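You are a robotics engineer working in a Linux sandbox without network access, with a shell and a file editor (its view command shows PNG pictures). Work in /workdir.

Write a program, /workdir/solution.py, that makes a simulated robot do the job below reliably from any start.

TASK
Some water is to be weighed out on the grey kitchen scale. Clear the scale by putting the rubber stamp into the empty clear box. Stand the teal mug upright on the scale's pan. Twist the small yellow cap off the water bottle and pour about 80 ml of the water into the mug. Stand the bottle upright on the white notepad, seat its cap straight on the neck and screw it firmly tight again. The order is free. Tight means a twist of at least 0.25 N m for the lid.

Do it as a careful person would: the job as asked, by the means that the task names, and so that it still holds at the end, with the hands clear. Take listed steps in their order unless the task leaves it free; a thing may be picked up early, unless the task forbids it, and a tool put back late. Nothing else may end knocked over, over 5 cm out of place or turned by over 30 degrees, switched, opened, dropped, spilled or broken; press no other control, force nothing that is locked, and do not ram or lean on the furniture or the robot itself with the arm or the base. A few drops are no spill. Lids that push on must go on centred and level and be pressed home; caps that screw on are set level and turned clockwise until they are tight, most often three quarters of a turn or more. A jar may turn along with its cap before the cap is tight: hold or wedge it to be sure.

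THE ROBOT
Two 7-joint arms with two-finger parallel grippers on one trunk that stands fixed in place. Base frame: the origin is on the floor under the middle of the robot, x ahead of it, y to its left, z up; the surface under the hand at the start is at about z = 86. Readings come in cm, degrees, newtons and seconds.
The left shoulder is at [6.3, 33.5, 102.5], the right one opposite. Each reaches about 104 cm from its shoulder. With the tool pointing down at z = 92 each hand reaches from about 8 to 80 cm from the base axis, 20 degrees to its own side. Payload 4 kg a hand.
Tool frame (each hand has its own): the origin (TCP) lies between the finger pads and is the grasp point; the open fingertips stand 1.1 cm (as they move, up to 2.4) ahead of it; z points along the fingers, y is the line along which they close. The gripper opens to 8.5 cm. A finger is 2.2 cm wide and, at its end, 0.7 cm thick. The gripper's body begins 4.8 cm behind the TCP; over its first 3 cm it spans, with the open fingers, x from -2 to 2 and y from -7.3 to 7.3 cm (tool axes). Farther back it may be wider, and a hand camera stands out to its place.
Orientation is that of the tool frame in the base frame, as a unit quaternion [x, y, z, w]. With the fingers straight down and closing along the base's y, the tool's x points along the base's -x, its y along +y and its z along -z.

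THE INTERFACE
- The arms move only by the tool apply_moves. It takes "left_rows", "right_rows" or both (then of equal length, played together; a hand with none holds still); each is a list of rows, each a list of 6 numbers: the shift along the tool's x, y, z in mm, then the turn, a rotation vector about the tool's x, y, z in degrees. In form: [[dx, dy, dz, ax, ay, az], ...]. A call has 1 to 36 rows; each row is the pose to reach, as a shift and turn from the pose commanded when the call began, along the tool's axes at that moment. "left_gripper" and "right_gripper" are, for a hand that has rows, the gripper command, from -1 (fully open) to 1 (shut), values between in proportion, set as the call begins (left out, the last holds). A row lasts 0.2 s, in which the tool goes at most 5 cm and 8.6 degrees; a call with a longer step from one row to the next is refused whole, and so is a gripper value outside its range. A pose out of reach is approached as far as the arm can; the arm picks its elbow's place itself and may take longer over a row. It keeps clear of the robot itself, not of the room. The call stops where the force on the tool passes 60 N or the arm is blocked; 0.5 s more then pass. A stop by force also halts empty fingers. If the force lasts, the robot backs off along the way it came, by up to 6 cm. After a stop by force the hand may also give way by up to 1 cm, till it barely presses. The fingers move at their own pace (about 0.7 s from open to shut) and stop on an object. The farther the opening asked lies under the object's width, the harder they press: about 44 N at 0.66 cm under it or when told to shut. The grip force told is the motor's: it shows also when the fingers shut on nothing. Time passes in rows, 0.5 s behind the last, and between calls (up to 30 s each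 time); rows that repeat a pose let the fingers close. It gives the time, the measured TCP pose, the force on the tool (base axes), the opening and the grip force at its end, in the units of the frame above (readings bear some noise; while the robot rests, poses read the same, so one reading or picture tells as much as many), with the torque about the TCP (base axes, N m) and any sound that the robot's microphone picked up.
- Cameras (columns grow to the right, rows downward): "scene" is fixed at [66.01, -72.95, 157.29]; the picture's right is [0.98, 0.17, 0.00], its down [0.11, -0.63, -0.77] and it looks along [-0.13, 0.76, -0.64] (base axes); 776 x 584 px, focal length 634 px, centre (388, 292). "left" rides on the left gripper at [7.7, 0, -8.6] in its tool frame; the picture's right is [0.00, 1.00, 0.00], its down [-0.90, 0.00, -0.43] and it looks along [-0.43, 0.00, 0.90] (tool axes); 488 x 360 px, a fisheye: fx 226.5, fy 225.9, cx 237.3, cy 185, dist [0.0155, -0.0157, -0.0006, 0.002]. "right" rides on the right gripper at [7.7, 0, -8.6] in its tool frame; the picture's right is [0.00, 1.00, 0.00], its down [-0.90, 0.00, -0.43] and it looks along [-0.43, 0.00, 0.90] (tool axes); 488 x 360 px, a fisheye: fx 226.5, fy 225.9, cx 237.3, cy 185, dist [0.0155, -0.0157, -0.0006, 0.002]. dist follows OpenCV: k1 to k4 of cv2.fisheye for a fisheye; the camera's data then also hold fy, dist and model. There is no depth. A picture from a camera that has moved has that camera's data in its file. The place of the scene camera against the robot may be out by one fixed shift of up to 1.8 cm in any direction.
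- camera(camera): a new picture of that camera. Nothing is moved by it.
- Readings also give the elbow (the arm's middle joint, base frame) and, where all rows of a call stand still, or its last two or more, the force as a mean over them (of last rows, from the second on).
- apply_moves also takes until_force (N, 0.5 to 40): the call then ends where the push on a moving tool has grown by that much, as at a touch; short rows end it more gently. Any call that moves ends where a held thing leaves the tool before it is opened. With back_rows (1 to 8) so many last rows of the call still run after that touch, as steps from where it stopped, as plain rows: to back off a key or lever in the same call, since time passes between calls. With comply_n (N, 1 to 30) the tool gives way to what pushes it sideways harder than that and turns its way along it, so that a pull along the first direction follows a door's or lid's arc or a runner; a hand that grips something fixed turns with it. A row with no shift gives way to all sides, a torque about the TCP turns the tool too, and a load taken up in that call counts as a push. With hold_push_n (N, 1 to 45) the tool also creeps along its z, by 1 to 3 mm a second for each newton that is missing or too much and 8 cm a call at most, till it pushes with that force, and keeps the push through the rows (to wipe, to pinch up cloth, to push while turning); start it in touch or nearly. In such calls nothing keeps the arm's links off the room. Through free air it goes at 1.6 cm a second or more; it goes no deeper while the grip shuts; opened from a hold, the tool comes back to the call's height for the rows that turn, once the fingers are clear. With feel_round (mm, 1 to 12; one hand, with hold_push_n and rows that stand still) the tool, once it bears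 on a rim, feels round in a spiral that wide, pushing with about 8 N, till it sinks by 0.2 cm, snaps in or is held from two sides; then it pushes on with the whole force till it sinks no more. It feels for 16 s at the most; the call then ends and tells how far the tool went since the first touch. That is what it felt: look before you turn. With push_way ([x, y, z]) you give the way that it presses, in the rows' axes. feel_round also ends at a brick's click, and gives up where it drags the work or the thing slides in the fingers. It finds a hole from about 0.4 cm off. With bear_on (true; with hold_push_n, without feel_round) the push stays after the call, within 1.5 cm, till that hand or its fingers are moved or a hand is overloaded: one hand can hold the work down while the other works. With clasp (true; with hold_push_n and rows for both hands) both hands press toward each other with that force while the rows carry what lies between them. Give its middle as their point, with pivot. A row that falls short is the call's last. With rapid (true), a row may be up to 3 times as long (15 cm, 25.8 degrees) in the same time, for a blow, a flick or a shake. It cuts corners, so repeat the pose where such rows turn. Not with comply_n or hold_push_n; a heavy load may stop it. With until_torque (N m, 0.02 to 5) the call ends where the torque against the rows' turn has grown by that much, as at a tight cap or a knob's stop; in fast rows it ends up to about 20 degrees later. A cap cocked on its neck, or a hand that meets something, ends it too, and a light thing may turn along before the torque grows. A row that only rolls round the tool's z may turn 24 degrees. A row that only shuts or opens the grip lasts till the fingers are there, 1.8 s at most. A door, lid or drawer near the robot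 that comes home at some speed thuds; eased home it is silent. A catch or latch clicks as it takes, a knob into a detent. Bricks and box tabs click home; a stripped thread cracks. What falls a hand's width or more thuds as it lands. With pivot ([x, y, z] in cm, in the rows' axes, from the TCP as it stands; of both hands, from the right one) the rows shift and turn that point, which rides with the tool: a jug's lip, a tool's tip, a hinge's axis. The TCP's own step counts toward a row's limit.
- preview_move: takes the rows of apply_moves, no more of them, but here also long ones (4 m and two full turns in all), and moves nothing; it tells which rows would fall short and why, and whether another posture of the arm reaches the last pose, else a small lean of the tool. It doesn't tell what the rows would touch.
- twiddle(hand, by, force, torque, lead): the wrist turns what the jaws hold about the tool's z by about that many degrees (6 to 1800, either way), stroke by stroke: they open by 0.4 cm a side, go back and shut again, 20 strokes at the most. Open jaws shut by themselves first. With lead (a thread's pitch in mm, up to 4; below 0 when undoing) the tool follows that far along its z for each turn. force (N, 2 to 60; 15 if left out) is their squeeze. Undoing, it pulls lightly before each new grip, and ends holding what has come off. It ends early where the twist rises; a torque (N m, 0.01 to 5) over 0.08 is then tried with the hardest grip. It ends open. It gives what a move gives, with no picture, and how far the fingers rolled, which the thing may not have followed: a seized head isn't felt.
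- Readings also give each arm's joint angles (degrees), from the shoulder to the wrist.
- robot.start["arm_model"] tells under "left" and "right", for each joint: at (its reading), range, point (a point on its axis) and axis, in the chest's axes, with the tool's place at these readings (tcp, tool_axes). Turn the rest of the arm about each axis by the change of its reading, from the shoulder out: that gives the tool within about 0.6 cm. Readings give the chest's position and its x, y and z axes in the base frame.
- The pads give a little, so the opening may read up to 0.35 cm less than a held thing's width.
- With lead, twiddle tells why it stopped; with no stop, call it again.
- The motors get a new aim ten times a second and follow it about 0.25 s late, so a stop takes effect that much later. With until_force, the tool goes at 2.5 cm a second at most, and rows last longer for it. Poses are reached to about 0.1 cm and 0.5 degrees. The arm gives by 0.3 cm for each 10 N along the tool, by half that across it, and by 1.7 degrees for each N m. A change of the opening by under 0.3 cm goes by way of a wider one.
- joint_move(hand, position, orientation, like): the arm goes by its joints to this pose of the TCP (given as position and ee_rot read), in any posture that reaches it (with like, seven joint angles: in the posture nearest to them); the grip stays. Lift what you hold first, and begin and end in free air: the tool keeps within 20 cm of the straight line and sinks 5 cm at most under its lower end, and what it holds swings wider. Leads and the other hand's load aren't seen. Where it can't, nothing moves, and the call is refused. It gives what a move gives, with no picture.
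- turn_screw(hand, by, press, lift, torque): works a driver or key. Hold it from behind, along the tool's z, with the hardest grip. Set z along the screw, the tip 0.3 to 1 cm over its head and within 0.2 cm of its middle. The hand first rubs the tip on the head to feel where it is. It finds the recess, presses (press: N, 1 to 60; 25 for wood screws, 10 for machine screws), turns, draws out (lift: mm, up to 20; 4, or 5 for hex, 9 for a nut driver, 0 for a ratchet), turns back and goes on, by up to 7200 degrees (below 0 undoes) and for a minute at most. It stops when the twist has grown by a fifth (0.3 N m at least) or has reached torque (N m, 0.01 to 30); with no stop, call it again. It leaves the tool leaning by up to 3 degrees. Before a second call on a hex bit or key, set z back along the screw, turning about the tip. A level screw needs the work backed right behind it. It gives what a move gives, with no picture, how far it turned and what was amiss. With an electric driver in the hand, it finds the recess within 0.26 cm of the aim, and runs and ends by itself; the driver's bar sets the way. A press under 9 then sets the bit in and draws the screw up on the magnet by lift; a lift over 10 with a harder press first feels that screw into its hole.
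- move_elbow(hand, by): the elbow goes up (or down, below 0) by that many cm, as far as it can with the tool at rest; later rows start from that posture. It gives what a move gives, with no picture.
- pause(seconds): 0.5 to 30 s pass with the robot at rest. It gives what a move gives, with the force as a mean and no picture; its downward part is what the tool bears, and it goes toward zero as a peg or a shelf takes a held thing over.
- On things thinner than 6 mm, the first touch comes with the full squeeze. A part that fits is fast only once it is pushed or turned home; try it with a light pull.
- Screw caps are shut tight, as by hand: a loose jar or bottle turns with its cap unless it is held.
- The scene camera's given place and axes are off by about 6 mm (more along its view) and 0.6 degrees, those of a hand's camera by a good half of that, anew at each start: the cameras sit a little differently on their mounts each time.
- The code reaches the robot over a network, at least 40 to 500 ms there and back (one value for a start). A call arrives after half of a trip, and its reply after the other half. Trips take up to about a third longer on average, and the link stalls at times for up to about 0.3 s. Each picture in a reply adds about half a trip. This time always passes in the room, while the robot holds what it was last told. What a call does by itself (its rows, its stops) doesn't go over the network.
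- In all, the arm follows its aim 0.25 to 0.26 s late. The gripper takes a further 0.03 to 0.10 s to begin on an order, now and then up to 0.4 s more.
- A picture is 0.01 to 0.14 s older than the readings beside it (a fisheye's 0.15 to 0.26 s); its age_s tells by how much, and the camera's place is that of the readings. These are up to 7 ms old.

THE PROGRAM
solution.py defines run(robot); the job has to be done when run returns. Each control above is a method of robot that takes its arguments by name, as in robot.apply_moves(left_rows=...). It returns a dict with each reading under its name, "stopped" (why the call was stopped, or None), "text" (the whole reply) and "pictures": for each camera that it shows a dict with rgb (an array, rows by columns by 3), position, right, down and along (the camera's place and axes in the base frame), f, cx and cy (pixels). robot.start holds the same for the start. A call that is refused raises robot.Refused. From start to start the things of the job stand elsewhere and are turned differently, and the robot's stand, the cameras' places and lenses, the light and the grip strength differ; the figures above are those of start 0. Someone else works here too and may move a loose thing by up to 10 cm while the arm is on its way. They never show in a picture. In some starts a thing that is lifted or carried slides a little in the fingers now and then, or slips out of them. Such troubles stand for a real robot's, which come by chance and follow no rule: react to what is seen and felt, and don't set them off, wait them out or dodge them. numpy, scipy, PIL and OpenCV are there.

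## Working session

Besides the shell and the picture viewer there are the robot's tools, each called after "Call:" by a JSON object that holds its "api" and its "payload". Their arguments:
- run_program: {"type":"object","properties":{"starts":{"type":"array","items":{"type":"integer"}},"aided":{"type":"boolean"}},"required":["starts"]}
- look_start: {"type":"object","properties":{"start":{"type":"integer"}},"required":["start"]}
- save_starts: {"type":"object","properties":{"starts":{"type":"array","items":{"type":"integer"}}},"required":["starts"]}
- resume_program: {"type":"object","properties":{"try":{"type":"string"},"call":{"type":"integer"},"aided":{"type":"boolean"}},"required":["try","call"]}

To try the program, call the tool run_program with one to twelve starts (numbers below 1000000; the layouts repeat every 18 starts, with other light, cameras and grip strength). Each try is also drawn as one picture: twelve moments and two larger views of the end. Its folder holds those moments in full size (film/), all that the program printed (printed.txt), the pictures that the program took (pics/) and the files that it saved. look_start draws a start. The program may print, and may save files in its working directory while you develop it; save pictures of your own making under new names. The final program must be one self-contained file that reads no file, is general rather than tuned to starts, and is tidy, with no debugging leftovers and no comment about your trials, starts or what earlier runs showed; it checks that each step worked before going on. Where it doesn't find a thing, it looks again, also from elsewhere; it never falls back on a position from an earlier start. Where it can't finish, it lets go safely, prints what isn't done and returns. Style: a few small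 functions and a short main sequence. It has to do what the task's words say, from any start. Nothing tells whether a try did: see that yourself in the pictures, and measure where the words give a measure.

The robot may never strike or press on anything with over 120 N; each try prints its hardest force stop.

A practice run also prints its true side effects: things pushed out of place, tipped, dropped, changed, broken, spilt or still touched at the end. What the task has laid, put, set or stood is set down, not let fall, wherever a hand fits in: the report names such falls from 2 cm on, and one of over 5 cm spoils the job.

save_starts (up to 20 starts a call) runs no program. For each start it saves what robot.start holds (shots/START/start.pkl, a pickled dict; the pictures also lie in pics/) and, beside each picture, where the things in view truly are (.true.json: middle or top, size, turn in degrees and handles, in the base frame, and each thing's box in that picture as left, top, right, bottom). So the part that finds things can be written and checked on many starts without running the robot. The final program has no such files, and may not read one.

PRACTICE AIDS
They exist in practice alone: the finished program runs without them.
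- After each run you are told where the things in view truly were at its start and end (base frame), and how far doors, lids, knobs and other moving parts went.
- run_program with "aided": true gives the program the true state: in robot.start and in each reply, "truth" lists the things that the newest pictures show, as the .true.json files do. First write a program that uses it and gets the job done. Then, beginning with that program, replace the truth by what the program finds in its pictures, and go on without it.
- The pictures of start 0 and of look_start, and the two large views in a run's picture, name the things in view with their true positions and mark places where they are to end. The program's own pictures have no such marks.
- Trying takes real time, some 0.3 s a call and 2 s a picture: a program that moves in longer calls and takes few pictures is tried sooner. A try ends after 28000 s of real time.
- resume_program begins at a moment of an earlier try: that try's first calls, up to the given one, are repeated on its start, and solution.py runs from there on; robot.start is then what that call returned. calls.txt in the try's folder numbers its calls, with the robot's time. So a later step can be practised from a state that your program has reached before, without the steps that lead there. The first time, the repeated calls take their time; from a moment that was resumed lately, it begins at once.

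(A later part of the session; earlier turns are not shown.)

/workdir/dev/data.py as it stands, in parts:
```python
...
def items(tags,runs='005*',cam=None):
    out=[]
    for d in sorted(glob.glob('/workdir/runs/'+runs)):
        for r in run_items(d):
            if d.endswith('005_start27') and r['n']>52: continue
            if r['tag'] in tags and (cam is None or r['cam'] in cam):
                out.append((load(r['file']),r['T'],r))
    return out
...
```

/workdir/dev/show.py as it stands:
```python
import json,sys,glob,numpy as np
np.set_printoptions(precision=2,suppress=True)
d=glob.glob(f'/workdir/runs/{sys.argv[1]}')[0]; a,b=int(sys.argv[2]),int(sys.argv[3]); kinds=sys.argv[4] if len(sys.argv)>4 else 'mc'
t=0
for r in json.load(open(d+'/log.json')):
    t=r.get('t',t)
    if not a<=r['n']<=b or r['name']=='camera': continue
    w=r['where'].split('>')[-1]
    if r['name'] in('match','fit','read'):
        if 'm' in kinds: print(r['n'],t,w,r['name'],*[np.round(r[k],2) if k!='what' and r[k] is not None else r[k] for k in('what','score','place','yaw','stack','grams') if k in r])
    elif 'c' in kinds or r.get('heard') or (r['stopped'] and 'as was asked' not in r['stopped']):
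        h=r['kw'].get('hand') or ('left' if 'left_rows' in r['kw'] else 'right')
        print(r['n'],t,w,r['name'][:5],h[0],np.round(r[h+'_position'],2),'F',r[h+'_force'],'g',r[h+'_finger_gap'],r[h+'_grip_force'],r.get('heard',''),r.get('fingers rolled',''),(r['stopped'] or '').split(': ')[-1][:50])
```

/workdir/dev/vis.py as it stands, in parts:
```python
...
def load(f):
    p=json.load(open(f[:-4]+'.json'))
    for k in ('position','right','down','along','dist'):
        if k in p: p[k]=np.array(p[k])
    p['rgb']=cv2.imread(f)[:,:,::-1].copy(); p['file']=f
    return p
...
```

Call:
{"api": "run_program", "payload": {"starts": [300,301,302,303,304,305,306,307,308,309,310,311]}}

```text
start 300: the program ran to its end; ended at 346 s after 239 calls; force stops 0; side effects: none; picture: runs/015_start300/film.png
truly, at the start (base frame, cm): rubber stamp middle [65.4, 17.1, 91.7], turned 42.0 degrees; plastic box middle [88.7, -1.8, 89.3], turned -82.0 degrees; mug middle [56.1, 36.4, 90.7], turned 160.0 degrees; kitchen scale pan top [60.8, 11.0, 87.8], turned -90.0 degrees; water bottle middle [54.8, -28.3, 96.6], turned -52.0 degrees; notepad middle [61.2, -8.8, 86.4], turned 104.0 degrees; lid middle [54.8, -28.3, 107.0], turned -52.0 degrees; kitchen scale tare button middle [50.4, 5.5, 87.9], slid to -0.0 (shut 0.0, open 0.2)
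truly, at the end (base frame, cm): rubber stamp middle [88.5, -2.0, 90.3], turned 35.0 degrees; plastic box middle [88.7, -1.8, 89.3], turned -82.0 degrees; mug middle [58.9, 12.0, 92.5], turned 146.0 degrees; kitchen scale pan top [60.8, 11.0, 87.8], turned -90.0 degrees; water bottle middle [61.6, -8.3, 97.4], turned -49.0 degrees; notepad middle [61.2, -8.8, 86.4], turned 104.0 degrees; lid middle [61.6, -8.3, 107.8], turned 129.0 degrees
truly, parts that move: kitchen scale tare button slides from 0 (shut) to 2 (open) mm: -0 at the start, -0 to -0 on the way, -0 at the end; print key slides from 0 (shut) to 2 (open) mm: -0 at the start, -0 to -0 on the way, -0 at the end; label printer switch turns from -10 (shut) to 10 (open) degrees: -10 at the start, -10 to -10 on the way, -10 at the end; spray trigger turns from 0 (shut) to 17 (open) degrees: -0 at the start, -0 to -0 on the way, -0 at the end
poured 81 g
cap turned by 249 degrees: the twist at the wrist rose to the torque asked for
Done.

start 301: the program ran to its end; ended at 368 s after 245 calls; force stops 0; side effects: none; picture: runs/015_start301/film.png
truly, at the start (base frame, cm): rubber stamp middle [61.9, -1.2, 91.7], turned -105.0 degrees; plastic box middle [73.6, -26.6, 89.3], turned -60.0 degrees; mug middle [43.1, 40.5, 90.7], turned -127.0 degrees; kitchen scale pan top [55.8, 1.0, 87.8], turned -90.0 degrees; water bottle middle [44.7, -34.5, 96.6], turned -154.0 degrees; notepad middle [46.9, -18.8, 86.4], turned 105.0 degrees; lid middle [44.7, -34.5, 107.0], turned -154.0 degrees; kitchen scale tare button middle [45.4, -4.5, 87.9], slid to -0.0 (shut 0.0, open 0.2); kitchen scale middle [54.0, 1.0, 86.9], turned -90.0 degrees
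truly, at the end (base frame, cm): rubber stamp middle [74.1, -26.5, 90.3], turned -115.0 degrees; plastic box middle [73.6, -26.6, 89.3], turned -60.0 degrees; mug middle [55.4, 2.4, 92.5], turned 140.0 degrees; kitchen scale pan top [55.8, 1.0, 87.8], turned -90.0 degrees; water bottle middle [47.6, -18.9, 97.4], turned -164.0 degrees; notepad middle [46.9, -18.8, 86.4], turned 105.0 degrees; lid middle [47.6, -18.9, 107.8], turned -33.0 degrees; kitchen scale tare button middle [45.4, -4.5, 87.9], slid to -0.0 (shut 0.0, open 0.2)
truly, parts that move: kitchen scale tare button slides from 0 (shut) to 2 (open) mm: -0 at the start, -0 to -0 on the way, -0 at the end; print key slides from 0 (shut) to 2 (open) mm: -0 at the start, -0 to -0 on the way, -0 at the end; spray trigger turns from 0 (shut) to 17 (open) degrees: -0 at the start, -0 to -0 on the way, -0 at the end; stapler arm turns from 0 (shut) to 9 (open) degrees: -0 at the start, -0 to -0 on the way, -0 at the end; label printer switch turns from -10 (shut) to 10 (open) degrees: -10 at the start, -10 to -10 on the way, -10 at the end
poured 77 g
cap turned by 325 degrees: the twist at the wrist rose to the torque asked for
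Done.

start 302: the program ran to its end; ended at 383 s after 240 calls; force stops 0; side effects: none; picture: runs/015_start302/film.png
truly, at the start (base frame, cm): rubber stamp middle [49.2, -1.6, 91.7], turned -60.0 degrees; plastic box middle [71.3, -21.6, 89.3], turned 18.0 degrees; mug middle [71.7, 33.6, 90.7], turned -35.0 degrees; kitchen scale pan top [55.8, 1.0, 87.8], turned -90.0 degrees; water bottle middle [44.6, -37.3, 96.6], turned 178.0 degrees; notepad middle [38.5, -20.8, 86.4], turned -74.0 degrees; lid middle [44.6, -37.3, 107.0], turned 178.0 degrees; kitchen scale tare button middle [45.4, -4.5, 87.9], slid to -0.0 (shut 0.0, open 0.2); kitchen scale middle [54.0, 1.0, 86.9], turned -90.0 degrees
truly, at the end (base frame, cm): rubber stamp middle [71.5, -22.0, 90.3], turned -61.0 degrees; plastic box middle [71.3, -21.6, 89.3], turned 18.0 degrees; mug middle [56.0, -0.4, 92.5], turned -70.0 degrees; kitchen scale pan top [55.8, 1.0, 87.8], turned -90.0 degrees; water bottle middle [37.7, -20.9, 97.4], turned -179.0 degrees; notepad middle [38.5, -20.8, 86.4], turned -74.0 degrees; lid middle [37.7, -20.9, 107.8], turned 3.0 degrees; kitchen scale tare button middle [45.4, -4.5, 87.9], slid to -0.0 (shut 0.0, open 0.2)
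truly, parts that move: kitchen scale tare button slides from 0 (shut) to 2 (open) mm: -0 at the start, -0 to -0 on the way, -0 at the end; spray trigger turns from 0 (shut) to 17 (open) degrees: -0 at the start, -0 to -0 on the way, -0 at the end; label printer switch turns from -10 (shut) to 10 (open) degrees: -10 at the start, -10 to -10 on the way, -10 at the end; print key slides from 0 (shut) to 2 (open) mm: -0 at the start, -0 to -0 on the way, -0 at the end; label printer lid turns from 0 (shut) to 105 (open) degrees: -0 at the start, -0 to -0 on the way, -0 at the end; top drawer cabinet drawer slides from 0 (shut) to 395 (open) mm: 0 at the start, 0 to 0 on the way, 0 at the end
poured 77 g
cap turned by 274 degrees: the twist at the wrist rose to the torque asked for
Done.

start 303: the program ran to its end; ended at 353 s after 241 calls; force stops 0; side effects: none; picture: runs/015_start303/film.png
truly, at the start (base frame, cm): rubber stamp middle [58.1, -0.1, 91.7], turned 149.0 degrees; plastic box middle [89.3, -6.7, 89.3], turned 156.0 degrees; mug middle [73.1, 21.8, 90.7], turned 85.0 degrees; kitchen scale pan top [60.8, 1.0, 87.8], turned -90.0 degrees; water bottle middle [76.0, -34.7, 96.6], turned 176.0 degrees; notepad middle [59.2, -27.8, 86.4], turned -176.0 degrees; kitchen scale tare button middle [50.4, -4.5, 87.9], slid to -0.0 (shut 0.0, open 0.2); kitchen scale middle [59.0, 1.0, 86.9], turned -90.0 degrees
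truly, at the end (base frame, cm): rubber stamp middle [89.9, -7.1, 90.3], turned 157.0 degrees; plastic box middle [89.3, -6.7, 89.3], turned 156.0 degrees; mug middle [62.5, 2.4, 92.5], turned 56.0 degrees; kitchen scale pan top [60.8, 1.0, 87.8], turned -90.0 degrees; water bottle middle [58.8, -27.4, 97.4], turned -149.0 degrees; notepad middle [59.2, -27.8, 86.4], turned -176.0 degrees; lid middle [58.8, -27.4, 107.8], turned 30.0 degrees; kitchen scale tare button middle [50.4, -4.5, 87.9], slid to -0.0 (shut 0.0, open 0.2)
truly, parts that move: kitchen scale tare button slides from 0 (shut) to 2 (open) mm: -0 at the start, -0 to -0 on the way, -0 at the end; print key slides from 0 (shut) to 2 (open) mm: -0 at the start, -0 to -0 on the way, -0 at the end; spray trigger turns from 0 (shut) to 17 (open) degrees: -0 at the start, -0 to -0 on the way, -0 at the end; label printer lid turns from 0 (shut) to 105 (open) degrees: -0 at the start, -0 to -0 on the way, -0 at the end; label printer switch turns from -10 (shut) to 10 (open) degrees: -10 at the start, -10 to -10 on the way, -10 at the end
poured 79 g
cap turned by 260 degrees: the twist at the wrist rose to the torque asked for
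Done.

start 304: the program ran to its end; ended at 360 s after 246 calls; force stops 0; side effects: none; picture: runs/015_start304/film.png
truly, at the start (base frame, cm): rubber stamp middle [59.6, 6.7, 91.7], turned 62.0 degrees; plastic box middle [88.5, -5.3, 89.3], turned -138.0 degrees; mug middle [38.4, 45.4, 90.7], turned -3.0 degrees; kitchen scale pan top [55.8, 6.0, 87.8], turned -90.0 degrees; water bottle middle [72.0, -18.3, 96.6], turned 77.0 degrees; notepad middle [47.3, -19.8, 86.4], turned 44.0 degrees; kitchen scale tare button middle [45.4, 0.5, 87.9], slid to -0.0 (shut 0.0, open 0.2); lid middle [72.0, -18.3, 107.0], turned 77.0 degrees; kitchen scale middle [54.0, 6.0, 86.9], turned -90.0 degrees
truly, at the end (base frame, cm): rubber stamp middle [89.0, -5.5, 90.3], turned 64.0 degrees; plastic box middle [88.5, -5.3, 89.3], turned -138.0 degrees; mug middle [56.9, 4.7, 92.5], turned -55.0 degrees; kitchen scale pan top [55.8, 6.0, 87.8], turned -90.0 degrees; water bottle middle [48.0, -20.5, 97.4], turned 103.0 degrees; notepad middle [47.3, -19.8, 86.4], turned 44.0 degrees; lid middle [48.0, -20.5, 107.8], turned -79.0 degrees
truly, parts that move: kitchen scale tare button slides from 0 (shut) to 2 (open) mm: -0 at the start, -0 to -0 on the way, -0 at the end; print key slides from 0 (shut) to 2 (open) mm: -0 at the start, -0 to -0 on the way, -0 at the end; spray trigger turns from 0 (shut) to 17 (open) degrees: -0 at the start, -0 to -0 on the way, -0 at the end; top drawer cabinet drawer slides from 0 (shut) to 395 (open) mm: 0 at the start, 0 to 0 on the way, 0 at the end
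poured 82 g
cap turned by 273 degrees: the twist at the wrist rose to the torque asked for
Done.

start 305: the program ran to its end; ended at 401 s after 239 calls; force stops 0; side effects: none; picture: runs/015_start305/film.png
truly, at the start (base frame, cm): rubber stamp middle [63.4, 10.4, 91.7], turned 147.0 degrees; plastic box middle [90.2, -2.2, 89.3], turned -59.0 degrees; mug middle [53.0, 47.4, 90.7], turned -41.0 degrees; kitchen scale pan top [60.8, 6.0, 87.8], turned -90.0 degrees; water bottle middle [73.6, -12.7, 96.6], turned -100.0 degrees; notepad middle [51.3, -29.4, 86.4], turned 1.0 degrees; kitchen scale tare button middle [50.4, 0.5, 87.9], slid to -0.0 (shut 0.0, open 0.2); lid middle [73.6, -12.7, 107.0], turned -100.0 degrees; kitchen scale middle [59.0, 6.0, 86.9], turned -90.0 degrees
truly, at the end (base frame, cm): rubber stamp middle [90.4, -1.7, 90.3], turned 147.0 degrees; plastic box middle [90.2, -2.2, 89.3], turned -59.0 degrees; mug middle [61.1, 5.1, 92.5], turned -84.0 degrees; kitchen scale pan top [60.8, 6.0, 87.8], turned -90.0 degrees; water bottle middle [51.4, -30.3, 97.4], turned -76.0 degrees; notepad middle [51.3, -29.4, 86.4], turned 1.0 degrees; lid middle [51.4, -30.3, 107.8], turned 94.0 degrees
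truly, parts that move: kitchen scale tare button slides from 0 (shut) to 2 (open) mm: -0 at the start, -0 to -0 on the way, -0 at the end; print key slides from 0 (shut) to 2 (open) mm: -0 at the start, -0 to -0 on the way, -0 at the end; label printer switch turns from -10 (shut) to 10 (open) degrees: -10 at the start, -10 to -10 on the way, -10 at the end; spray trigger turns from 0 (shut) to 17 (open) degrees: -0 at the start, -0 to -0 on the way, -0 at the end; label printer lid turns from 0 (shut) to 105 (open) degrees: -0 at the start, -0 to -0 on the way, -0 at the end; stapler arm turns from 0 (shut) to 9 (open) degrees: -0 at the start, -0 to -0 on the way, -0 at the end
poured 79 g
cap turned by 264 degrees: the twist at the wrist rose to the torque asked for
Done.

start 306: the program ran to its end; ended at 468 s after 255 calls; force stops 0; side effects: none; picture: runs/015_start306/film.png
truly, at the start (base frame, cm): rubber stamp middle [65.9, 12.1, 91.7], turned -2.0 degrees; plastic box middle [88.3, -7.0, 89.3], turned -8.0 degrees; mug middle [62.3, 42.5, 90.7], turned 31.0 degrees; kitchen scale pan top [60.8, 11.0, 87.8], turned -90.0 degrees; water bottle middle [80.9, -31.7, 96.6], turned -53.0 degrees; notepad middle [46.2, -20.8, 86.4], turned -42.0 degrees; kitchen scale tare button middle [50.4, 5.5, 87.9], slid to -0.0 (shut 0.0, open 0.2); kitchen scale middle [59.0, 11.0, 86.9], turned -90.0 degrees
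truly, at the end (base frame, cm): rubber stamp middle [87.8, -6.9, 90.3], turned -9.0 degrees; plastic box middle [88.3, -7.0, 89.3], turned -8.0 degrees; mug middle [62.8, 10.5, 92.5], turned -5.0 degrees; kitchen scale pan top [60.8, 11.0, 87.8], turned -90.0 degrees; water bottle middle [46.5, -20.4, 97.4], turned -9.0 degrees; notepad middle [46.2, -20.8, 86.4], turned -42.0 degrees; lid middle [46.5, -20.4, 107.8], turned 171.0 degrees
truly, parts that move: kitchen scale tare button slides from 0 (shut) to 2 (open) mm: -0 at the start, -0 to -0 on the way, -0 at the end; print key slides from 0 (shut) to 2 (open) mm: -0 at the start, -0 to -0 on the way, -0 at the end; label printer switch turns from -10 (shut) to 10 (open) degrees: -10 at the start, -10 to -10 on the way, -10 at the end; spray trigger turns from 0 (shut) to 17 (open) degrees: -0 at the start, -0 to -0 on the way, -0 at the end; label printer lid turns from 0 (shut) to 105 (open) degrees: -0 at the start, -0 to -0 on the way, -0 at the end
fetch the bottle: joint_move was refused: it found no way there; nothing moved
poured 81 g
cap turned by 250 degrees: the twist at the wrist rose to the torque asked for
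Done.

start 307: the program ran to its end; ended at 408 s after 234 calls; force stops 0; side effects: none; picture: runs/015_start307/film.png
truly, at the start (base frame, cm): rubber stamp middle [62.3, 2.9, 91.7], turned -13.0 degrees; plastic box middle [75.1, -14.7, 89.3], turned -101.0 degrees; mug middle [50.0, 22.9, 90.7], turned 63.0 degrees; kitchen scale pan top [60.8, 6.0, 87.8], turned -90.0 degrees; water bottle middle [39.6, -34.1, 96.6], turned 167.0 degrees; notepad middle [50.1, -15.9, 86.4], turned 170.0 degrees; lid middle [39.6, -34.1, 107.0], turned 167.0 degrees; kitchen scale tare button middle [50.4, 0.5, 87.9], slid to -0.0 (shut 0.0, open 0.2); kitchen scale middle [59.0, 6.0, 86.9], turned -90.0 degrees
truly, at the end (base frame, cm): rubber stamp middle [74.8, -13.7, 90.3], turned -19.0 degrees; plastic box middle [75.1, -14.7, 89.3], turned -101.0 degrees; mug middle [61.9, 7.9, 92.5], turned 52.0 degrees; kitchen scale pan top [60.8, 6.0, 87.8], turned -90.0 degrees; water bottle middle [49.9, -15.0, 97.4], turned 165.0 degrees; notepad middle [50.1, -15.9, 86.4], turned 170.0 degrees; lid middle [49.9, -15.0, 107.8], turned -14.0 degrees
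truly, parts that move: kitchen scale tare button slides from 0 (shut) to 2 (open) mm: -0 at the start, -0 to -0 on the way, -0 at the end; spray trigger turns from 0 (shut) to 17 (open) degrees: -0 at the start, -0 to -0 on the way, -0 at the end; top drawer cabinet drawer slides from 0 (shut) to 395 (open) mm: 0 at the start, 0 to 0 on the way, 0 at the end
poured 81 g
cap turned by 274 degrees: the twist at the wrist rose to the torque asked for
Done.

start 308: the program ran to its end; ended at 381 s after 266 calls; force stops 0; side effects: none; picture: runs/015_start308/film.png
truly, at the start (base frame, cm): rubber stamp middle [64.9, 1.3, 91.7], turned -158.0 degrees; plastic box middle [93.5, -2.7, 89.3], turned -128.0 degrees; mug middle [44.5, 42.7, 90.7], turned 83.0 degrees; kitchen scale pan top [60.8, 6.0, 87.8], turned -90.0 degrees; water bottle middle [48.6, -34.1, 96.6], turned 157.0 degrees; notepad middle [68.2, -19.5, 86.4], turned -138.0 degrees; lid middle [48.6, -34.1, 107.0], turned 157.0 degrees; kitchen scale tare button middle [50.4, 0.5, 87.9], slid to -0.0 (shut 0.0, open 0.2); kitchen scale middle [59.0, 6.0, 86.9], turned -90.0 degrees
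truly, at the end (base frame, cm): rubber stamp middle [93.5, -3.0, 90.3], turned -152.0 degrees; plastic box middle [93.5, -2.7, 89.3], turned -128.0 degrees; mug middle [61.6, 7.1, 92.5], turned 51.0 degrees; kitchen scale pan top [60.8, 6.0, 87.8], turned -90.0 degrees; water bottle middle [68.4, -18.5, 97.4], turned 146.0 degrees; notepad middle [68.2, -19.5, 86.4], turned -138.0 degrees; lid middle [68.4, -18.5, 107.8], turned -34.0 degrees
truly, parts that move: kitchen scale tare button slides from 0 (shut) to 2 (open) mm: -0 at the start, -0 to -0 on the way, -0 at the end; print key slides from 0 (shut) to 2 (open) mm: -0 at the start, -0 to -0 on the way, -0 at the end; spray trigger turns from 0 (shut) to 17 (open) degrees: -0 at the start, -0 to -0 on the way, -0 at the end; label printer lid turns from 0 (shut) to 105 (open) degrees: -0 at the start, -0 to -0 on the way, -0 at the end; label printer switch turns from -10 (shut) to 10 (open) degrees: -10 at the start, -10 to -10 on the way, -10 at the end; top drawer cabinet drawer slides from 0 (shut) to 395 (open) mm: 0 at the start, 0 to 0 on the way, 0 at the end
stand the mug on the scale: the mug is not where it should be
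poured 78 g
cap turned by 264 degrees: the twist at the wrist rose to the torque asked for
Done.

start 309: the program ran to its end; ended at 450 s after 245 calls; force stops 0; side effects: none; picture: runs/015_start309/film.png
truly, at the start (base frame, cm): rubber stamp middle [67.8, 3.4, 91.7], turned 122.0 degrees; plastic box middle [94.4, 0.9, 89.3], turned -70.0 degrees; mug middle [48.7, 45.4, 90.7], turned -116.0 degrees; kitchen scale pan top [60.8, 6.0, 87.8], turned -90.0 degrees; water bottle middle [54.5, -38.8, 96.6], turned -128.0 degrees; notepad middle [67.8, -17.6, 86.4], turned 85.0 degrees; lid middle [54.5, -38.8, 107.0], turned -128.0 degrees; kitchen scale tare button middle [50.4, 0.5, 87.9], slid to -0.0 (shut 0.0, open 0.2); kitchen scale middle [59.0, 6.0, 86.9], turned -90.0 degrees
truly, at the end (base frame, cm): rubber stamp middle [94.7, 0.5, 90.3], turned 127.0 degrees; plastic box middle [94.4, 0.9, 89.3], turned -70.0 degrees; mug middle [60.4, 7.4, 92.5], turned 134.0 degrees; kitchen scale pan top [60.8, 6.0, 87.8], turned -90.0 degrees; water bottle middle [68.0, -17.5, 97.4], turned -124.0 degrees; notepad middle [67.8, -17.6, 86.4], turned 85.0 degrees; lid middle [68.0, -17.5, 107.8], turned 50.0 degrees
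truly, parts that move: kitchen scale tare button slides from 0 (shut) to 2 (open) mm: -0 at the start, -0 to -0 on the way, -0 at the end; print key slides from 0 (shut) to 2 (open) mm: -0 at the start, -0 to -0 on the way, -0 at the end; spray trigger turns from 0 (shut) to 17 (open) degrees: -0 at the start, -0 to -0 on the way, -0 at the end; label printer switch turns from -10 (shut) to 10 (open) degrees: -10 at the start, -10 to -10 on the way, -10 at the end; label printer lid turns from 0 (shut) to 105 (open) degrees: -0 at the start, -0 to -0 on the way, -0 at the end; stapler arm turns from 0 (shut) to 9 (open) degrees: -0 at the start, -0 to -0 on the way, -0 at the end
poured 83 g
cap turned by 264 degrees: the twist at the wrist rose to the torque asked for
Done.

start 310: the program ran to its end; ended at 381 s after 240 calls; force stops 0; side effects: none; picture: runs/015_start310/film.png
truly, at the start (base frame, cm): rubber stamp middle [54.5, 3.7, 91.7], turned 135.0 degrees; plastic box middle [86.7, -6.5, 89.3], turned -137.0 degrees; mug middle [54.9, 16.4, 90.7], turned -161.0 degrees; kitchen scale pan top [60.8, 1.0, 87.8], turned -90.0 degrees; water bottle middle [77.1, -32.4, 96.6], turned -175.0 degrees; notepad middle [45.3, -36.6, 86.4], turned 144.0 degrees; kitchen scale tare button middle [50.4, -4.5, 87.9], slid to -0.0 (shut 0.0, open 0.2); kitchen scale middle [59.0, 1.0, 86.9], turned -90.0 degrees
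truly, at the end (base frame, cm): rubber stamp middle [86.6, -6.3, 90.3], turned 141.0 degrees; plastic box middle [86.7, -6.5, 89.3], turned -137.0 degrees; mug middle [59.8, 2.4, 92.5], turned 139.0 degrees; kitchen scale pan top [60.8, 1.0, 87.8], turned -90.0 degrees; water bottle middle [45.7, -35.3, 97.4], turned -134.0 degrees; notepad middle [45.3, -36.6, 86.4], turned 144.0 degrees; lid middle [45.7, -35.3, 107.8], turned 44.0 degrees
truly, parts that move: kitchen scale tare button slides from 0 (shut) to 2 (open) mm: -0 at the start, -0 to -0 on the way, -0 at the end; print key slides from 0 (shut) to 2 (open) mm: -0 at the start, -0 to -0 on the way, -0 at the end; spray trigger turns from 0 (shut) to 17 (open) degrees: -0 at the start, -0 to -0 on the way, -0 at the end; label printer lid turns from 0 (shut) to 105 (open) degrees: -0 at the start, -0 to -0 on the way, -0 at the end; label printer switch turns from -10 (shut) to 10 (open) degrees: -10 at the start, -10 to -10 on the way, -10 at the end; top drawer cabinet drawer slides from 0 (shut) to 395 (open) mm: 0 at the start, 0 to 0 on the way, 0 at the end
poured 76 g
cap turned by 259 degrees: the twist at the wrist rose to the torque asked for
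Done.

start 311: the program ran to its end; ended at 151 s after 115 calls; force stops 0; side effects: mug tipped; picture: runs/015_start311/film.png
truly, at the start (base frame, cm): rubber stamp middle [62.1, 11.5, 91.7], turned 128.0 degrees; plastic box middle [87.3, -2.3, 89.3], turned -94.0 degrees; mug middle [45.8, 30.9, 90.7], turned 4.0 degrees; kitchen scale pan top [55.8, 6.0, 87.8], turned -90.0 degrees; water bottle middle [45.3, -29.6, 96.6], turned -127.0 degrees; notepad middle [52.9, -14.4, 86.4], turned -89.0 degrees; lid middle [45.3, -29.6, 107.0], turned -127.0 degrees; kitchen scale tare button middle [45.4, 0.5, 87.9], slid to -0.0 (shut 0.0, open 0.2); kitchen scale middle [54.0, 6.0, 86.9], turned -90.0 degrees
truly, at the end (base frame, cm): rubber stamp middle [87.4, -2.9, 90.3], turned 125.0 degrees; plastic box middle [87.3, -2.3, 89.3], turned -94.0 degrees; mug middle [55.6, 23.5, 89.1], turned -8.0 degrees; kitchen scale pan top [55.8, 6.0, 87.8], turned -90.0 degrees; water bottle middle [45.3, -29.6, 96.6], turned -127.0 degrees; notepad middle [52.9, -14.4, 86.4], turned -89.0 degrees; lid middle [45.3, -29.6, 107.0], turned -127.0 degrees; kitchen scale middle [54.0, 6.0, 86.9], turned -90.0 degrees; pen pot middle [74.5, 51.0, 90.9], turned -90.0 degrees; print key middle [88.2, 37.2, 94.6], slid to -0.0 (shut 0.0, open 0.2); kitchen scale tare button middle [45.4, 0.5, 87.9], slid to -0.0 (shut 0.0, open 0.2); label printer switch middle [88.2, 42.8, 95.0], turned to -10.0 degrees (shut -10.0, open 10.0)
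truly, parts that move: kitchen scale tare button slides from 0 (shut) to 2 (open) mm: -0 at the start, -0 to -0 on the way, -0 at the end; print key slides from 0 (shut) to 2 (open) mm: -0 at the start, -0 to -0 on the way, -0 at the end; label printer switch turns from -10 (shut) to 10 (open) degrees: -10 at the start, -10 to -10 on the way, -10 at the end; label printer lid turns from 0 (shut) to 105 (open) degrees: -0 at the start, -0 to -0 on the way, -0 at the end; spray trigger turns from 0 (shut) to 17 (open) degrees: -0 at the start, -0 to -0 on the way, -0 at the end
stand the mug on the scale: the load slipped in the left hand
stand the mug on the scale: not found: mug
stand the mug on the scale: not found: mug
stand the mug on the scale: not found: mug
stand the mug on the scale: not found: mug
stand the mug on the scale: the mug is not where it should be
Not done: stand the mug on the scale; fetch the bottle; twist the cap off; pour the water; screw the cap on; stand the bottle on the notepad
```

View /workdir/runs/015_start311/film.png

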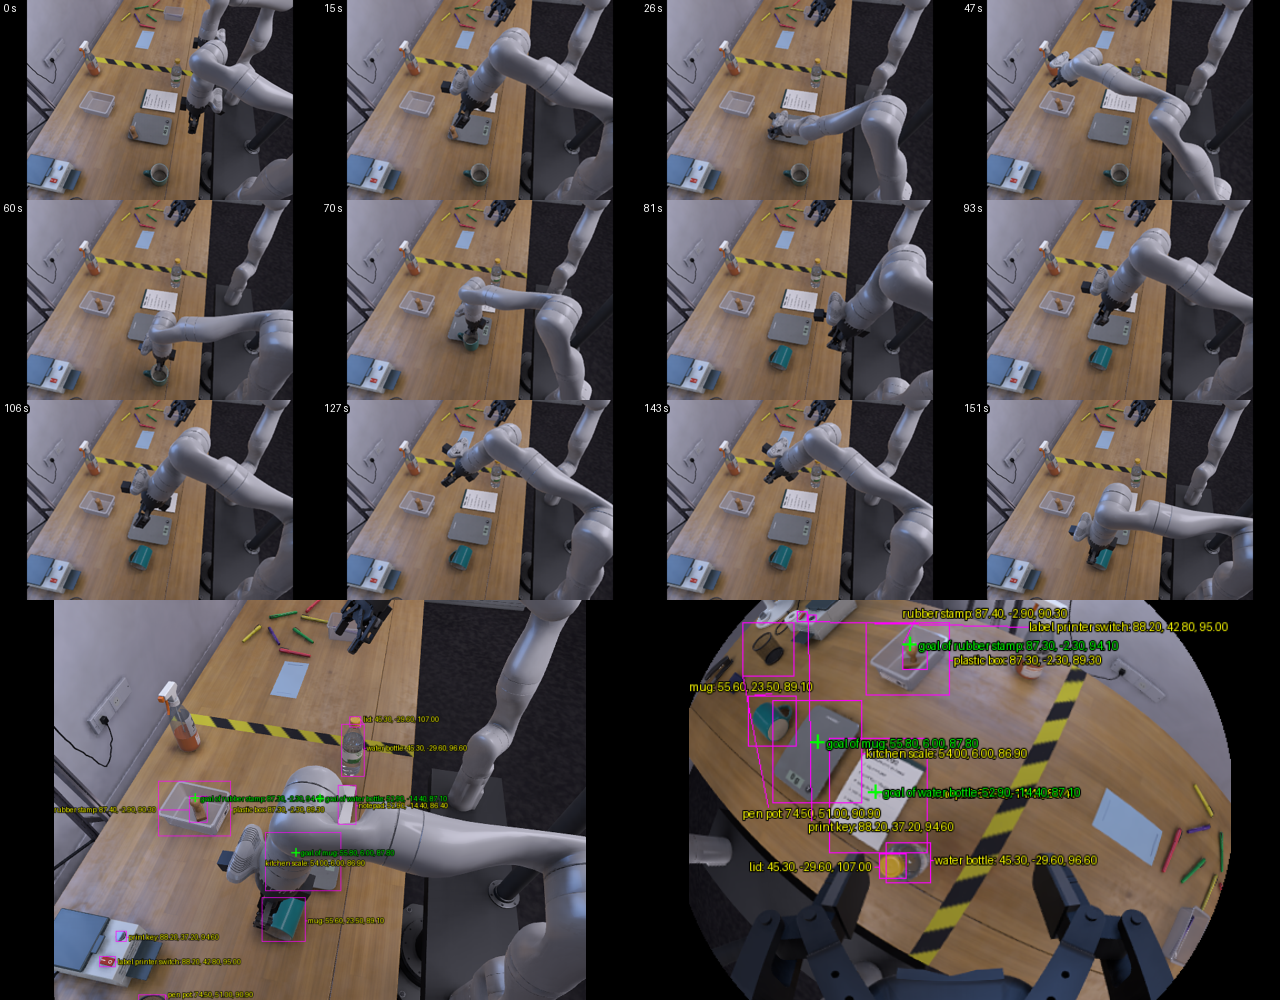

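```bash
cd /workdir && python3 dev/show.py 015_start311 26 62 mc; echo; python3 dev/show.py 015_start311 62 200 m | tail -12; ls runs/015_start311/pics | head -80 | grep png | tr '\n' ' '
```

```text
26 50.0 survey match scale 1.37 [54.3  5.6 86. ] 0
27 50.0 mug_onto_scale match mug 0.0 [48.15 -2.35 87.8 ] 0
28 51.5 survey joint l [ 51.98  22.04 127.96] F [-0.4, -0.2, -0.3] g 5.48 0.1   
29 51.5 survey match mug 0.74 [44.45 29.85 86.  ] 0
30 53.7 survey joint l [ 33.95  27.99 128.03] F [-0.1, 0.2, 0.9] g 5.48 0.0   
31 53.7 survey match mug 2.11 [44.15 30.3  86.  ] 0
32 55.2 pinch_mug apply l [ 33.99  27.97 128.03] F [-0.1, -0.6, 0.6] g 3.77 0.0   
33 56.8 pinch_mug apply l [ 39.24  30.77 110.09] F [0.7, -0.1, -0.3] g 3.77 0.1   
34 56.8 confirm match mug 2.63 [44.3 30.3 86. ] 0
35 56.8 pinch_mug match handle 2.9 [44.3 30.3 86. ] 6
36 58.5 pinch_mug apply l [ 41.62  26.58 100.71] F [-0.8, 0.5, 1.1] g 3.77 0.0   
37 58.5 confirm match mug 1.87 [44.15 30.15 86.  ] 0
38 59.6 pinch_mug apply l [43.77 26.6  98.36] F [0.6, -0.2, -1.1] g 3.77 0.1   
39 59.6 confirm match mug 1.47 [44.15 30.15 86.  ] 0
40 62.4 pinch_mug apply l [43.78 26.48 94.69] F [-0.5, -0.8, -0.1] g 3.77 0.0   
41 64.1 shut_on apply l [43.81 26.48 94.73] F [1.1, 1.3, 0.9] g 0.59 39.6   
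42 65.1 carry apply l [43.91 26.37 97.72] F [-0.4, 0.1, -2.8] g 0.59 38.7   
43 66.2 carry apply l [45.16 23.64 97.74] F [0.5, 0.4, -3.1] g 0.59 38.6   
44 67.2 carry apply l [46.21 20.69 97.75] F [0.8, -0.5, -3.6] g 0.59 38.8   
45 68.2 carry apply l [47.6  18.01 97.7 ] F [0.0, -0.8, -3.0] g 0.59 39.1   
46 69.3 carry apply l [48.76 15.07 97.83] F [0.2, 0.6, -3.2] g 0.59 39.5   
47 70.3 carry apply l [50.16 12.16 97.54] F [0.7, -0.2, -1.4] g 0.59 38.7   
48 71.5 free apply l [50.16 12.13 97.53] F [-0.1, -0.2, -2.9] g 0.59 39.7   the force on the tool changed by as much as was as
49 72.5 free apply l [50.17 12.14 97.56] F [0.3, -0.5, 0.3] g 3.21 0.5   
50 74.0 free apply l [ 50.19  12.15 105.65] F [-0.5, 0.2, 0.0] g 3.21 0.1   
51 75.3 free apply l [ 50.03  12.05 116.79] F [-0.4, -0.2, 0.3] g 3.21 0.0   
52 77.1 survey joint l [ 52.01  22.03 127.95] F [-0.2, 0.5, -1.1] g 3.21 0.0   
53 77.1 survey match scale 1.28 [54.3  5.6 86. ] 0
54 77.1 mug_onto_scale match mug 0.14 [48.15 13.55 87.8 ] 0
55 78.6 survey joint l [ 52.    22.01 127.98] F [0.1, 0.4, 0.0] g 3.21 0.0   
56 78.6 survey match mug 0.3 [46.7  28.65 86.  ] 0
57 80.8 survey joint l [ 33.99  28.05 128.06] F [-1.3, 0.6, 0.4] g 3.21 0.1   
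58 80.8 survey match mug 0.3 [58.25 25.2  86.  ] 0
59 84.0 survey joint l [ 60.     5.98 128.02] F [0.3, 0.2, 0.8] g 3.21 0.0   
60 84.0 survey match mug 0.71 [53.15 18.   86.  ] 0
61 87.2 survey joint l [ 35.95  12.   128.07] F [-0.8, -0.8, 1.2] g 3.21 0.1   
62 87.2 survey match mug 0.18 [57.95 22.8  86.  ] 0

89 120.3 survey match scale 1.43 [54.3  5.6 86. ] 0
90 120.3 mug_onto_scale match mug 0.03 [59.7  12.65 87.8 ] 0
92 121.8 survey match mug 0.23 [56.9  23.55 86.  ] 0
94 124.1 survey match mug 0.3 [58.1  25.05 86.  ] 0
96 127.1 survey match mug 1.0 [60.05 30.15 86.  ] 0
98 130.4 survey match mug 0.18 [58.1 23.4 86. ] 0
101 134.4 survey match scale 1.45 [54.3  5.6 86. ] 0
102 134.4 mug_onto_scale match mug 0.03 [59.7 12.5 87.8] 0
104 135.8 survey match mug 0.22 [56.9  23.55 86.  ] 0
106 138.0 survey match mug 0.3 [58.1  25.35 86.  ] 0
108 141.0 survey match mug 1.01 [59.9 30.3 86. ] 0
111 145.8 confirm match mug 0.31 [50.45 20.85 86.  ] 0
000_left.png 000_right.png 000_scene.png 005_left.png 008_left.png 011_left.png 013_left.png 023_right.png 028_left.png 033_left.png 034_left.png 036_left.png 039_left.png 042_left.png 043_left.png 045_left.png 048_left.png 065_left.png 066_left.png 068_left.png 071_left.png 073_left.png 076_left.png 079_left.png 080_left.png 083_left.png 085_left.png 088_left.png 090_left.png 094_left.png 095_left.png 097_left.png 099_left.png 102_left.png 104_left.png 108_left.png 109_left.png 111_left.png 113_left.png 116_left.png 
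```

```bash
cd /workdir && sed -n 38,52p runs/015_start311/calls.txt | cut -c1-260; cat > solution.py <<'E'
import numpy as np
def run(robot):
    s=robot.start
    print(s['left_position'],s['left_ee_rot'],s['left_force'],s['left_torque'],s['left_finger_gap'])
    for cam in 'scene','left','right':
        r=robot.camera(camera=cam)
        print([t for t in r['truth'] if 'mug' in str(t.get('name'))] if isinstance(r['truth'],list) else r['truth'])
    for i in range(3):
        r=robot.pause(seconds=0.5); print(r['left_force'],r['left_torque'])
E
```

```text
38 59.6 s apply_moves
39 59.7 s camera
40 62.4 s apply_moves
41 64.1 s apply_moves
42 65.1 s apply_moves
43 66.2 s apply_moves
44 67.2 s apply_moves
45 68.2 s apply_moves
46 69.3 s apply_moves
47 70.3 s apply_moves
48 71.5 s apply_moves
49 72.5 s apply_moves
50 74.0 s apply_moves
51 75.3 s apply_moves
52 77.1 s joint_move
```

```bash
cd /workdir && python3 - <<'E'
import json,glob,numpy as np
from collections import defaultdict
D=defaultdict(list)
for f in sorted(glob.glob('runs/01[345]_start*/log.json')):
    L=json.load(open(f))
    for e in L:
        if e['name']=='apply_moves' and e['where'].endswith('carry'):
            h='left' if 'left_rows' in e['kw'] else 'right'
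            D[e['where'].split('>')[0]].append((e[h+'_force'][2],f[5:17],e['n']))
for k,v in D.items():
    a=np.array([x[0] for x in v]); print(k,len(a),a.mean().round(2),a.std().round(2),sorted(v)[-8:])
E
python3 dev/show.py 015_start306 60 90 c
```

```text
stamp_into_box 181 -0.4 0.48 [(0.5, '013_start124', 18), (0.5, '013_start140', 13), (0.5, '015_start305', 13), (0.6, '013_start113', 16), (0.6, '014_start121', 16), (0.6, '015_start306', 16), (0.7, '014_start141', 17), (0.7, '015_start310', 14)]
mug_onto_scale 339 -2.99 0.55 [(-2.0, '015_start305', 43), (-1.9, '014_start119', 42), (-1.9, '015_start310', 41), (-1.7, '014_start143', 53), (-1.7, '014_start143', 54), (-1.6, '015_start303', 46), (-1.5, '014_start121', 45), (-1.4, '015_start311', 47)]
fetch_bottle 424 -4.14 0.68 [(-3.0, '014_start121', 88), (-3.0, '015_start301', 94), (-3.0, '015_start303', 77), (-2.9, '014_start128', 89), (-2.8, '014_start127', 83), (-2.8, '015_start304', 91), (1.8, '014_start134', 82), (3.7, '014_start134', 87)]
uncap 35 -0.08 0.42 [(0.2, '013_start140', 98), (0.2, '014_start121', 116), (0.2, '015_start310', 108), (0.3, '014_start141', 110), (0.7, '014_start138', 108), (0.8, '013_start119', 113), (0.8, '013_start124', 115), (0.8, '015_start300', 108)]
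pour 38 -3.9 1.07 [(-3.5, '015_start303', 133), (-3.4, '014_start127', 127), (-3.2, '014_start148', 189), (-3.2, '015_start301', 139), (-2.8, '013_start123', 119), (-2.6, '013_start124', 138), (-0.4, '014_start133', 128), (0.2, '013_start118', 119)]
bottle_onto_notepad 301 -3.42 0.61 [(-2.4, '015_start308', 246), (-2.4, '015_start309', 236), (-2.4, '015_start310', 230), (-2.2, '015_start305', 222), (-2.2, '015_start309', 231), (-2.1, '015_start308', 250), (-2.0, '014_start141', 234), (2.6, '013_start119', 229)]
61 111.1 fetch_bottle joint l [ 50.03  36.01 127.98] F [0.8, 0.3, 0.6] g 3.29 0.0   
62 112.2 approach_bottle apply r [ 49.98 -35.99 128.  ] F [-0.1, 0.4, 0.1] g 8.5 0.0   
63 116.7 survey joint r [ 52.01 -22.02 127.97] F [-0.2, -0.4, 0.2] g 8.5 0.0   
65 119.8 free apply l [ 50.03  36.01 127.98] F [0.3, -0.6, -0.3] g 5.88 0.1   
66 124.3 fetch_bottle joint l [ 34.02  20.82 122.06] F [0.0, 0.1, -0.6] g 5.88 0.0   
68 129.5 fetch_bottle joint l [ 49.97  36.03 128.02] F [-0.2, 0.0, 0.4] g 5.88 0.1   
69 130.6 approach_bottle apply r [ 52.01 -22.05 127.98] F [0.0, 0.1, -0.3] g 8.5 0.1   
70 131.7 survey joint r [ 52.01 -22.05 127.98] F [-0.2, -0.4, -0.2] g 8.5 0.1   
72 139.9 approach_bottle joint r [ 70.75 -40.35 117.99] F [1.3, -0.4, -0.3] g 8.5 0.1   
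74 142.8 approach_bottle apply r [ 69.63 -40.69  99.48] F [-0.4, 0.7, 0.1] g 8.5 0.0   
76 144.8 approach_bottle apply r [ 74.15 -36.86  99.55] F [0.3, -1.1, -0.4] g 8.5 0.0   
78 146.5 approach_bottle apply r [ 76.37 -35.1   99.48] F [-0.6, 0.1, -1.0] g 8.5 0.0   
80 150.8 approach_bottle apply r [ 80.53 -31.6   99.39] F [0.5, -0.4, 0.5] g 8.5 0.0   
81 151.9 hold_bottle apply r [ 80.51 -31.63  99.42] F [0.3, 0.5, -0.1] g 8.5 0.1   
82 153.0 hold_bottle apply r [ 80.51 -31.65  99.51] F [-0.1, -0.2, 0.6] g 8.5 0.1   
84 154.8 hold_bottle apply r [ 80.24 -31.8   96.68] F [0.8, 0.7, -0.6] g 8.5 0.1   
85 156.8 shut_on apply r [ 80.3  -31.91  96.75] F [0.8, -1.4, 2.9] g 6.04 39.2   
86 158.2 carry apply r [ 80.28 -31.92  99.03] F [-0.2, 1.2, -4.3] g 6.04 39.1   
87 159.5 carry apply r [ 78.14 -29.7   99.03] F [0.1, 0.8, -4.0] g 6.04 38.8   
88 160.8 carry apply r [ 75.85 -27.31  99.07] F [-0.9, 0.4, -4.5] g 6.04 39.3   
89 162.3 carry apply r [ 73.8  -25.04  99.02] F [0.0, 0.5, -3.9] g 6.04 39.1   
90 163.6 carry apply r [ 71.56 -22.49  98.97] F [-0.9, 0.0, -4.5] g 6.04 38.8   
```

Call:
{"api": "resume_program", "payload": {"try": "015_start311", "call": 47, "aided": true}}

```text
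start 311: the program ran to its end; ended at 74 s after 6 calls; force stops 0; side effects: mug is still touched; picture: runs/016_start311/film.png
truly, at the start (base frame, cm): rubber stamp middle [62.1, 11.5, 91.7], turned 128.0 degrees; plastic box middle [87.3, -2.3, 89.3], turned -94.0 degrees; mug middle [45.8, 30.9, 90.7], turned 4.0 degrees; kitchen scale pan top [55.8, 6.0, 87.8], turned -90.0 degrees; water bottle middle [45.3, -29.6, 96.6], turned -127.0 degrees; notepad middle [52.9, -14.4, 86.4], turned -89.0 degrees; lid middle [45.3, -29.6, 107.0], turned -127.0 degrees; kitchen scale tare button middle [45.4, 0.5, 87.9], slid to -0.0 (shut 0.0, open 0.2); kitchen scale middle [54.0, 6.0, 86.9], turned -90.0 degrees
truly, at the end (base frame, cm): rubber stamp middle [87.4, -2.9, 90.3], turned 125.0 degrees; plastic box middle [87.3, -2.3, 89.3], turned -94.0 degrees; mug middle [53.0, 15.2, 92.5], turned -12.0 degrees; kitchen scale pan top [55.8, 6.0, 87.8], turned -90.0 degrees; water bottle middle [45.3, -29.6, 96.6], turned -127.0 degrees; notepad middle [52.9, -14.4, 86.4], turned -89.0 degrees; kitchen scale middle [54.0, 6.0, 86.9], turned -90.0 degrees; kitchen scale tare button middle [45.4, 0.5, 87.9], slid to -0.0 (shut 0.0, open 0.2); lid middle [45.3, -29.6, 107.0], turned -127.0 degrees
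truly, parts that move: kitchen scale tare button slides from 0 (shut) to 2 (open) mm: -0 at the start, -0 to -0 on the way, -0 at the end; print key slides from 0 (shut) to 2 (open) mm: -0 at the start, -0 to -0 on the way, -0 at the end; label printer switch turns from -10 (shut) to 10 (open) degrees: -10 at the start, -10 to -10 on the way, -10 at the end; label printer lid turns from 0 (shut) to 105 (open) degrees: -0 at the start, -0 to -0 on the way, -0 at the end; spray trigger turns from 0 (shut) to 17 (open) degrees: -0 at the start, -0 to -0 on the way, -0 at the end
[50.17, 12.17, 97.55] [0.986, -0.166, -0.002, -0.001] [-0.2, -0.4, -1.5] [-0.14, -0.01, -0.02] 0.62
[{'name': 'mug', 'centre': [53.0, 15.2, 92.5], 'size': [11.6, 7.8, 9.5], 'yaw': -12.0, 'tilt': 2, 'foot_top_z': [87.6, 97.4], 'handles': [[58.3, 14.1, 93.4]]}]
[{'name': 'mug', 'centre': [53.0, 15.2, 92.5], 'size': [11.6, 7.8, 9.5], 'yaw': -12.0, 'tilt': 2, 'foot_top_z': [87.7, 97.4], 'handles': [[58.2, 14.1, 93.4]]}]
[{'name': 'mug', 'centre': [53.0, 15.2, 92.5], 'size': [11.6, 7.8, 9.5], 'yaw': -12.0, 'tilt': 2, 'foot_top_z': [87.7, 97.4], 'handles': [[58.3, 14.1, 93.4]]}]
[-0.3, 1.0, -3.1] [-0.07, 0.04, 0.0]
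[-0.2, 0.0, -2.4] [-0.07, 0.02, 0.0]
[0.4, 0.2, -3.6] [-0.1, 0.05, 0.01]
```

Call:
{"api": "resume_program", "payload": {"try": "015_start311", "call": 44, "aided": true}}

```text
start 311: the program ran to its end; ended at 71 s after 6 calls; force stops 0; side effects: mug is still touched; picture: runs/017_start311/film.png
truly, at the start (base frame, cm): rubber stamp middle [62.1, 11.5, 91.7], turned 128.0 degrees; plastic box middle [87.3, -2.3, 89.3], turned -94.0 degrees; mug middle [45.8, 30.9, 90.7], turned 4.0 degrees; kitchen scale pan top [55.8, 6.0, 87.8], turned -90.0 degrees; water bottle middle [45.3, -29.6, 96.6], turned -127.0 degrees; notepad middle [52.9, -14.4, 86.4], turned -89.0 degrees; lid middle [45.3, -29.6, 107.0], turned -127.0 degrees; kitchen scale tare button middle [45.4, 0.5, 87.9], slid to -0.0 (shut 0.0, open 0.2); kitchen scale middle [54.0, 6.0, 86.9], turned -90.0 degrees
truly, at the end (base frame, cm): rubber stamp middle [87.4, -2.9, 90.3], turned 125.0 degrees; plastic box middle [87.3, -2.3, 89.3], turned -94.0 degrees; mug middle [48.5, 24.1, 93.7], turned -3.0 degrees; kitchen scale pan top [55.8, 6.0, 87.8], turned -90.0 degrees; water bottle middle [45.3, -29.6, 96.6], turned -127.0 degrees; notepad middle [52.9, -14.4, 86.4], turned -89.0 degrees; kitchen scale middle [54.0, 6.0, 86.9], turned -90.0 degrees; lid middle [45.3, -29.6, 107.0], turned -127.0 degrees; kitchen scale tare button middle [45.4, 0.5, 87.9], slid to -0.0 (shut 0.0, open 0.2); pen pot middle [74.5, 51.0, 90.9], turned -90.0 degrees
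truly, parts that move: kitchen scale tare button slides from 0 (shut) to 2 (open) mm: -0 at the start, -0 to -0 on the way, -0 at the end; print key slides from 0 (shut) to 2 (open) mm: -0 at the start, -0 to -0 on the way, -0 at the end; label printer switch turns from -10 (shut) to 10 (open) degrees: -10 at the start, -10 to -10 on the way, -10 at the end; label printer lid turns from 0 (shut) to 105 (open) degrees: -0 at the start, -0 to -0 on the way, -0 at the end; spray trigger turns from 0 (shut) to 17 (open) degrees: -0 at the start, -0 to -0 on the way, -0 at the end
[46.2, 20.7, 97.78] [0.996, -0.091, 0.003, 0.001] [0.0, -0.5, -2.7] [-0.09, 0.0, -0.01] 0.62
[{'name': 'mug', 'centre': [48.5, 24.1, 93.7], 'size': [11.6, 7.8, 9.5], 'yaw': -3.0, 'tilt': 1, 'foot_top_z': [88.8, 98.6], 'handles': [[53.9, 23.8, 94.5]]}]
[{'name': 'mug', 'centre': [48.5, 24.1, 93.7], 'size': [11.6, 7.8, 9.5], 'yaw': -3.0, 'tilt': 1, 'foot_top_z': [88.8, 98.6], 'handles': [[53.9, 23.9, 94.5]]}]
[{'name': 'mug', 'centre': [48.5, 24.1, 93.7], 'size': [11.6, 7.8, 9.5], 'yaw': -3.0, 'tilt': 1, 'foot_top_z': [88.8, 98.6], 'handles': [[53.9, 23.9, 94.5]]}]
[-0.1, 0.5, -3.0] [-0.11, 0.04, 0.01]
[-0.2, 0.0, -2.9] [-0.08, 0.04, -0.05]
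[-0.6, -0.7, -2.9] [-0.11, 0.05, 0.03]
```

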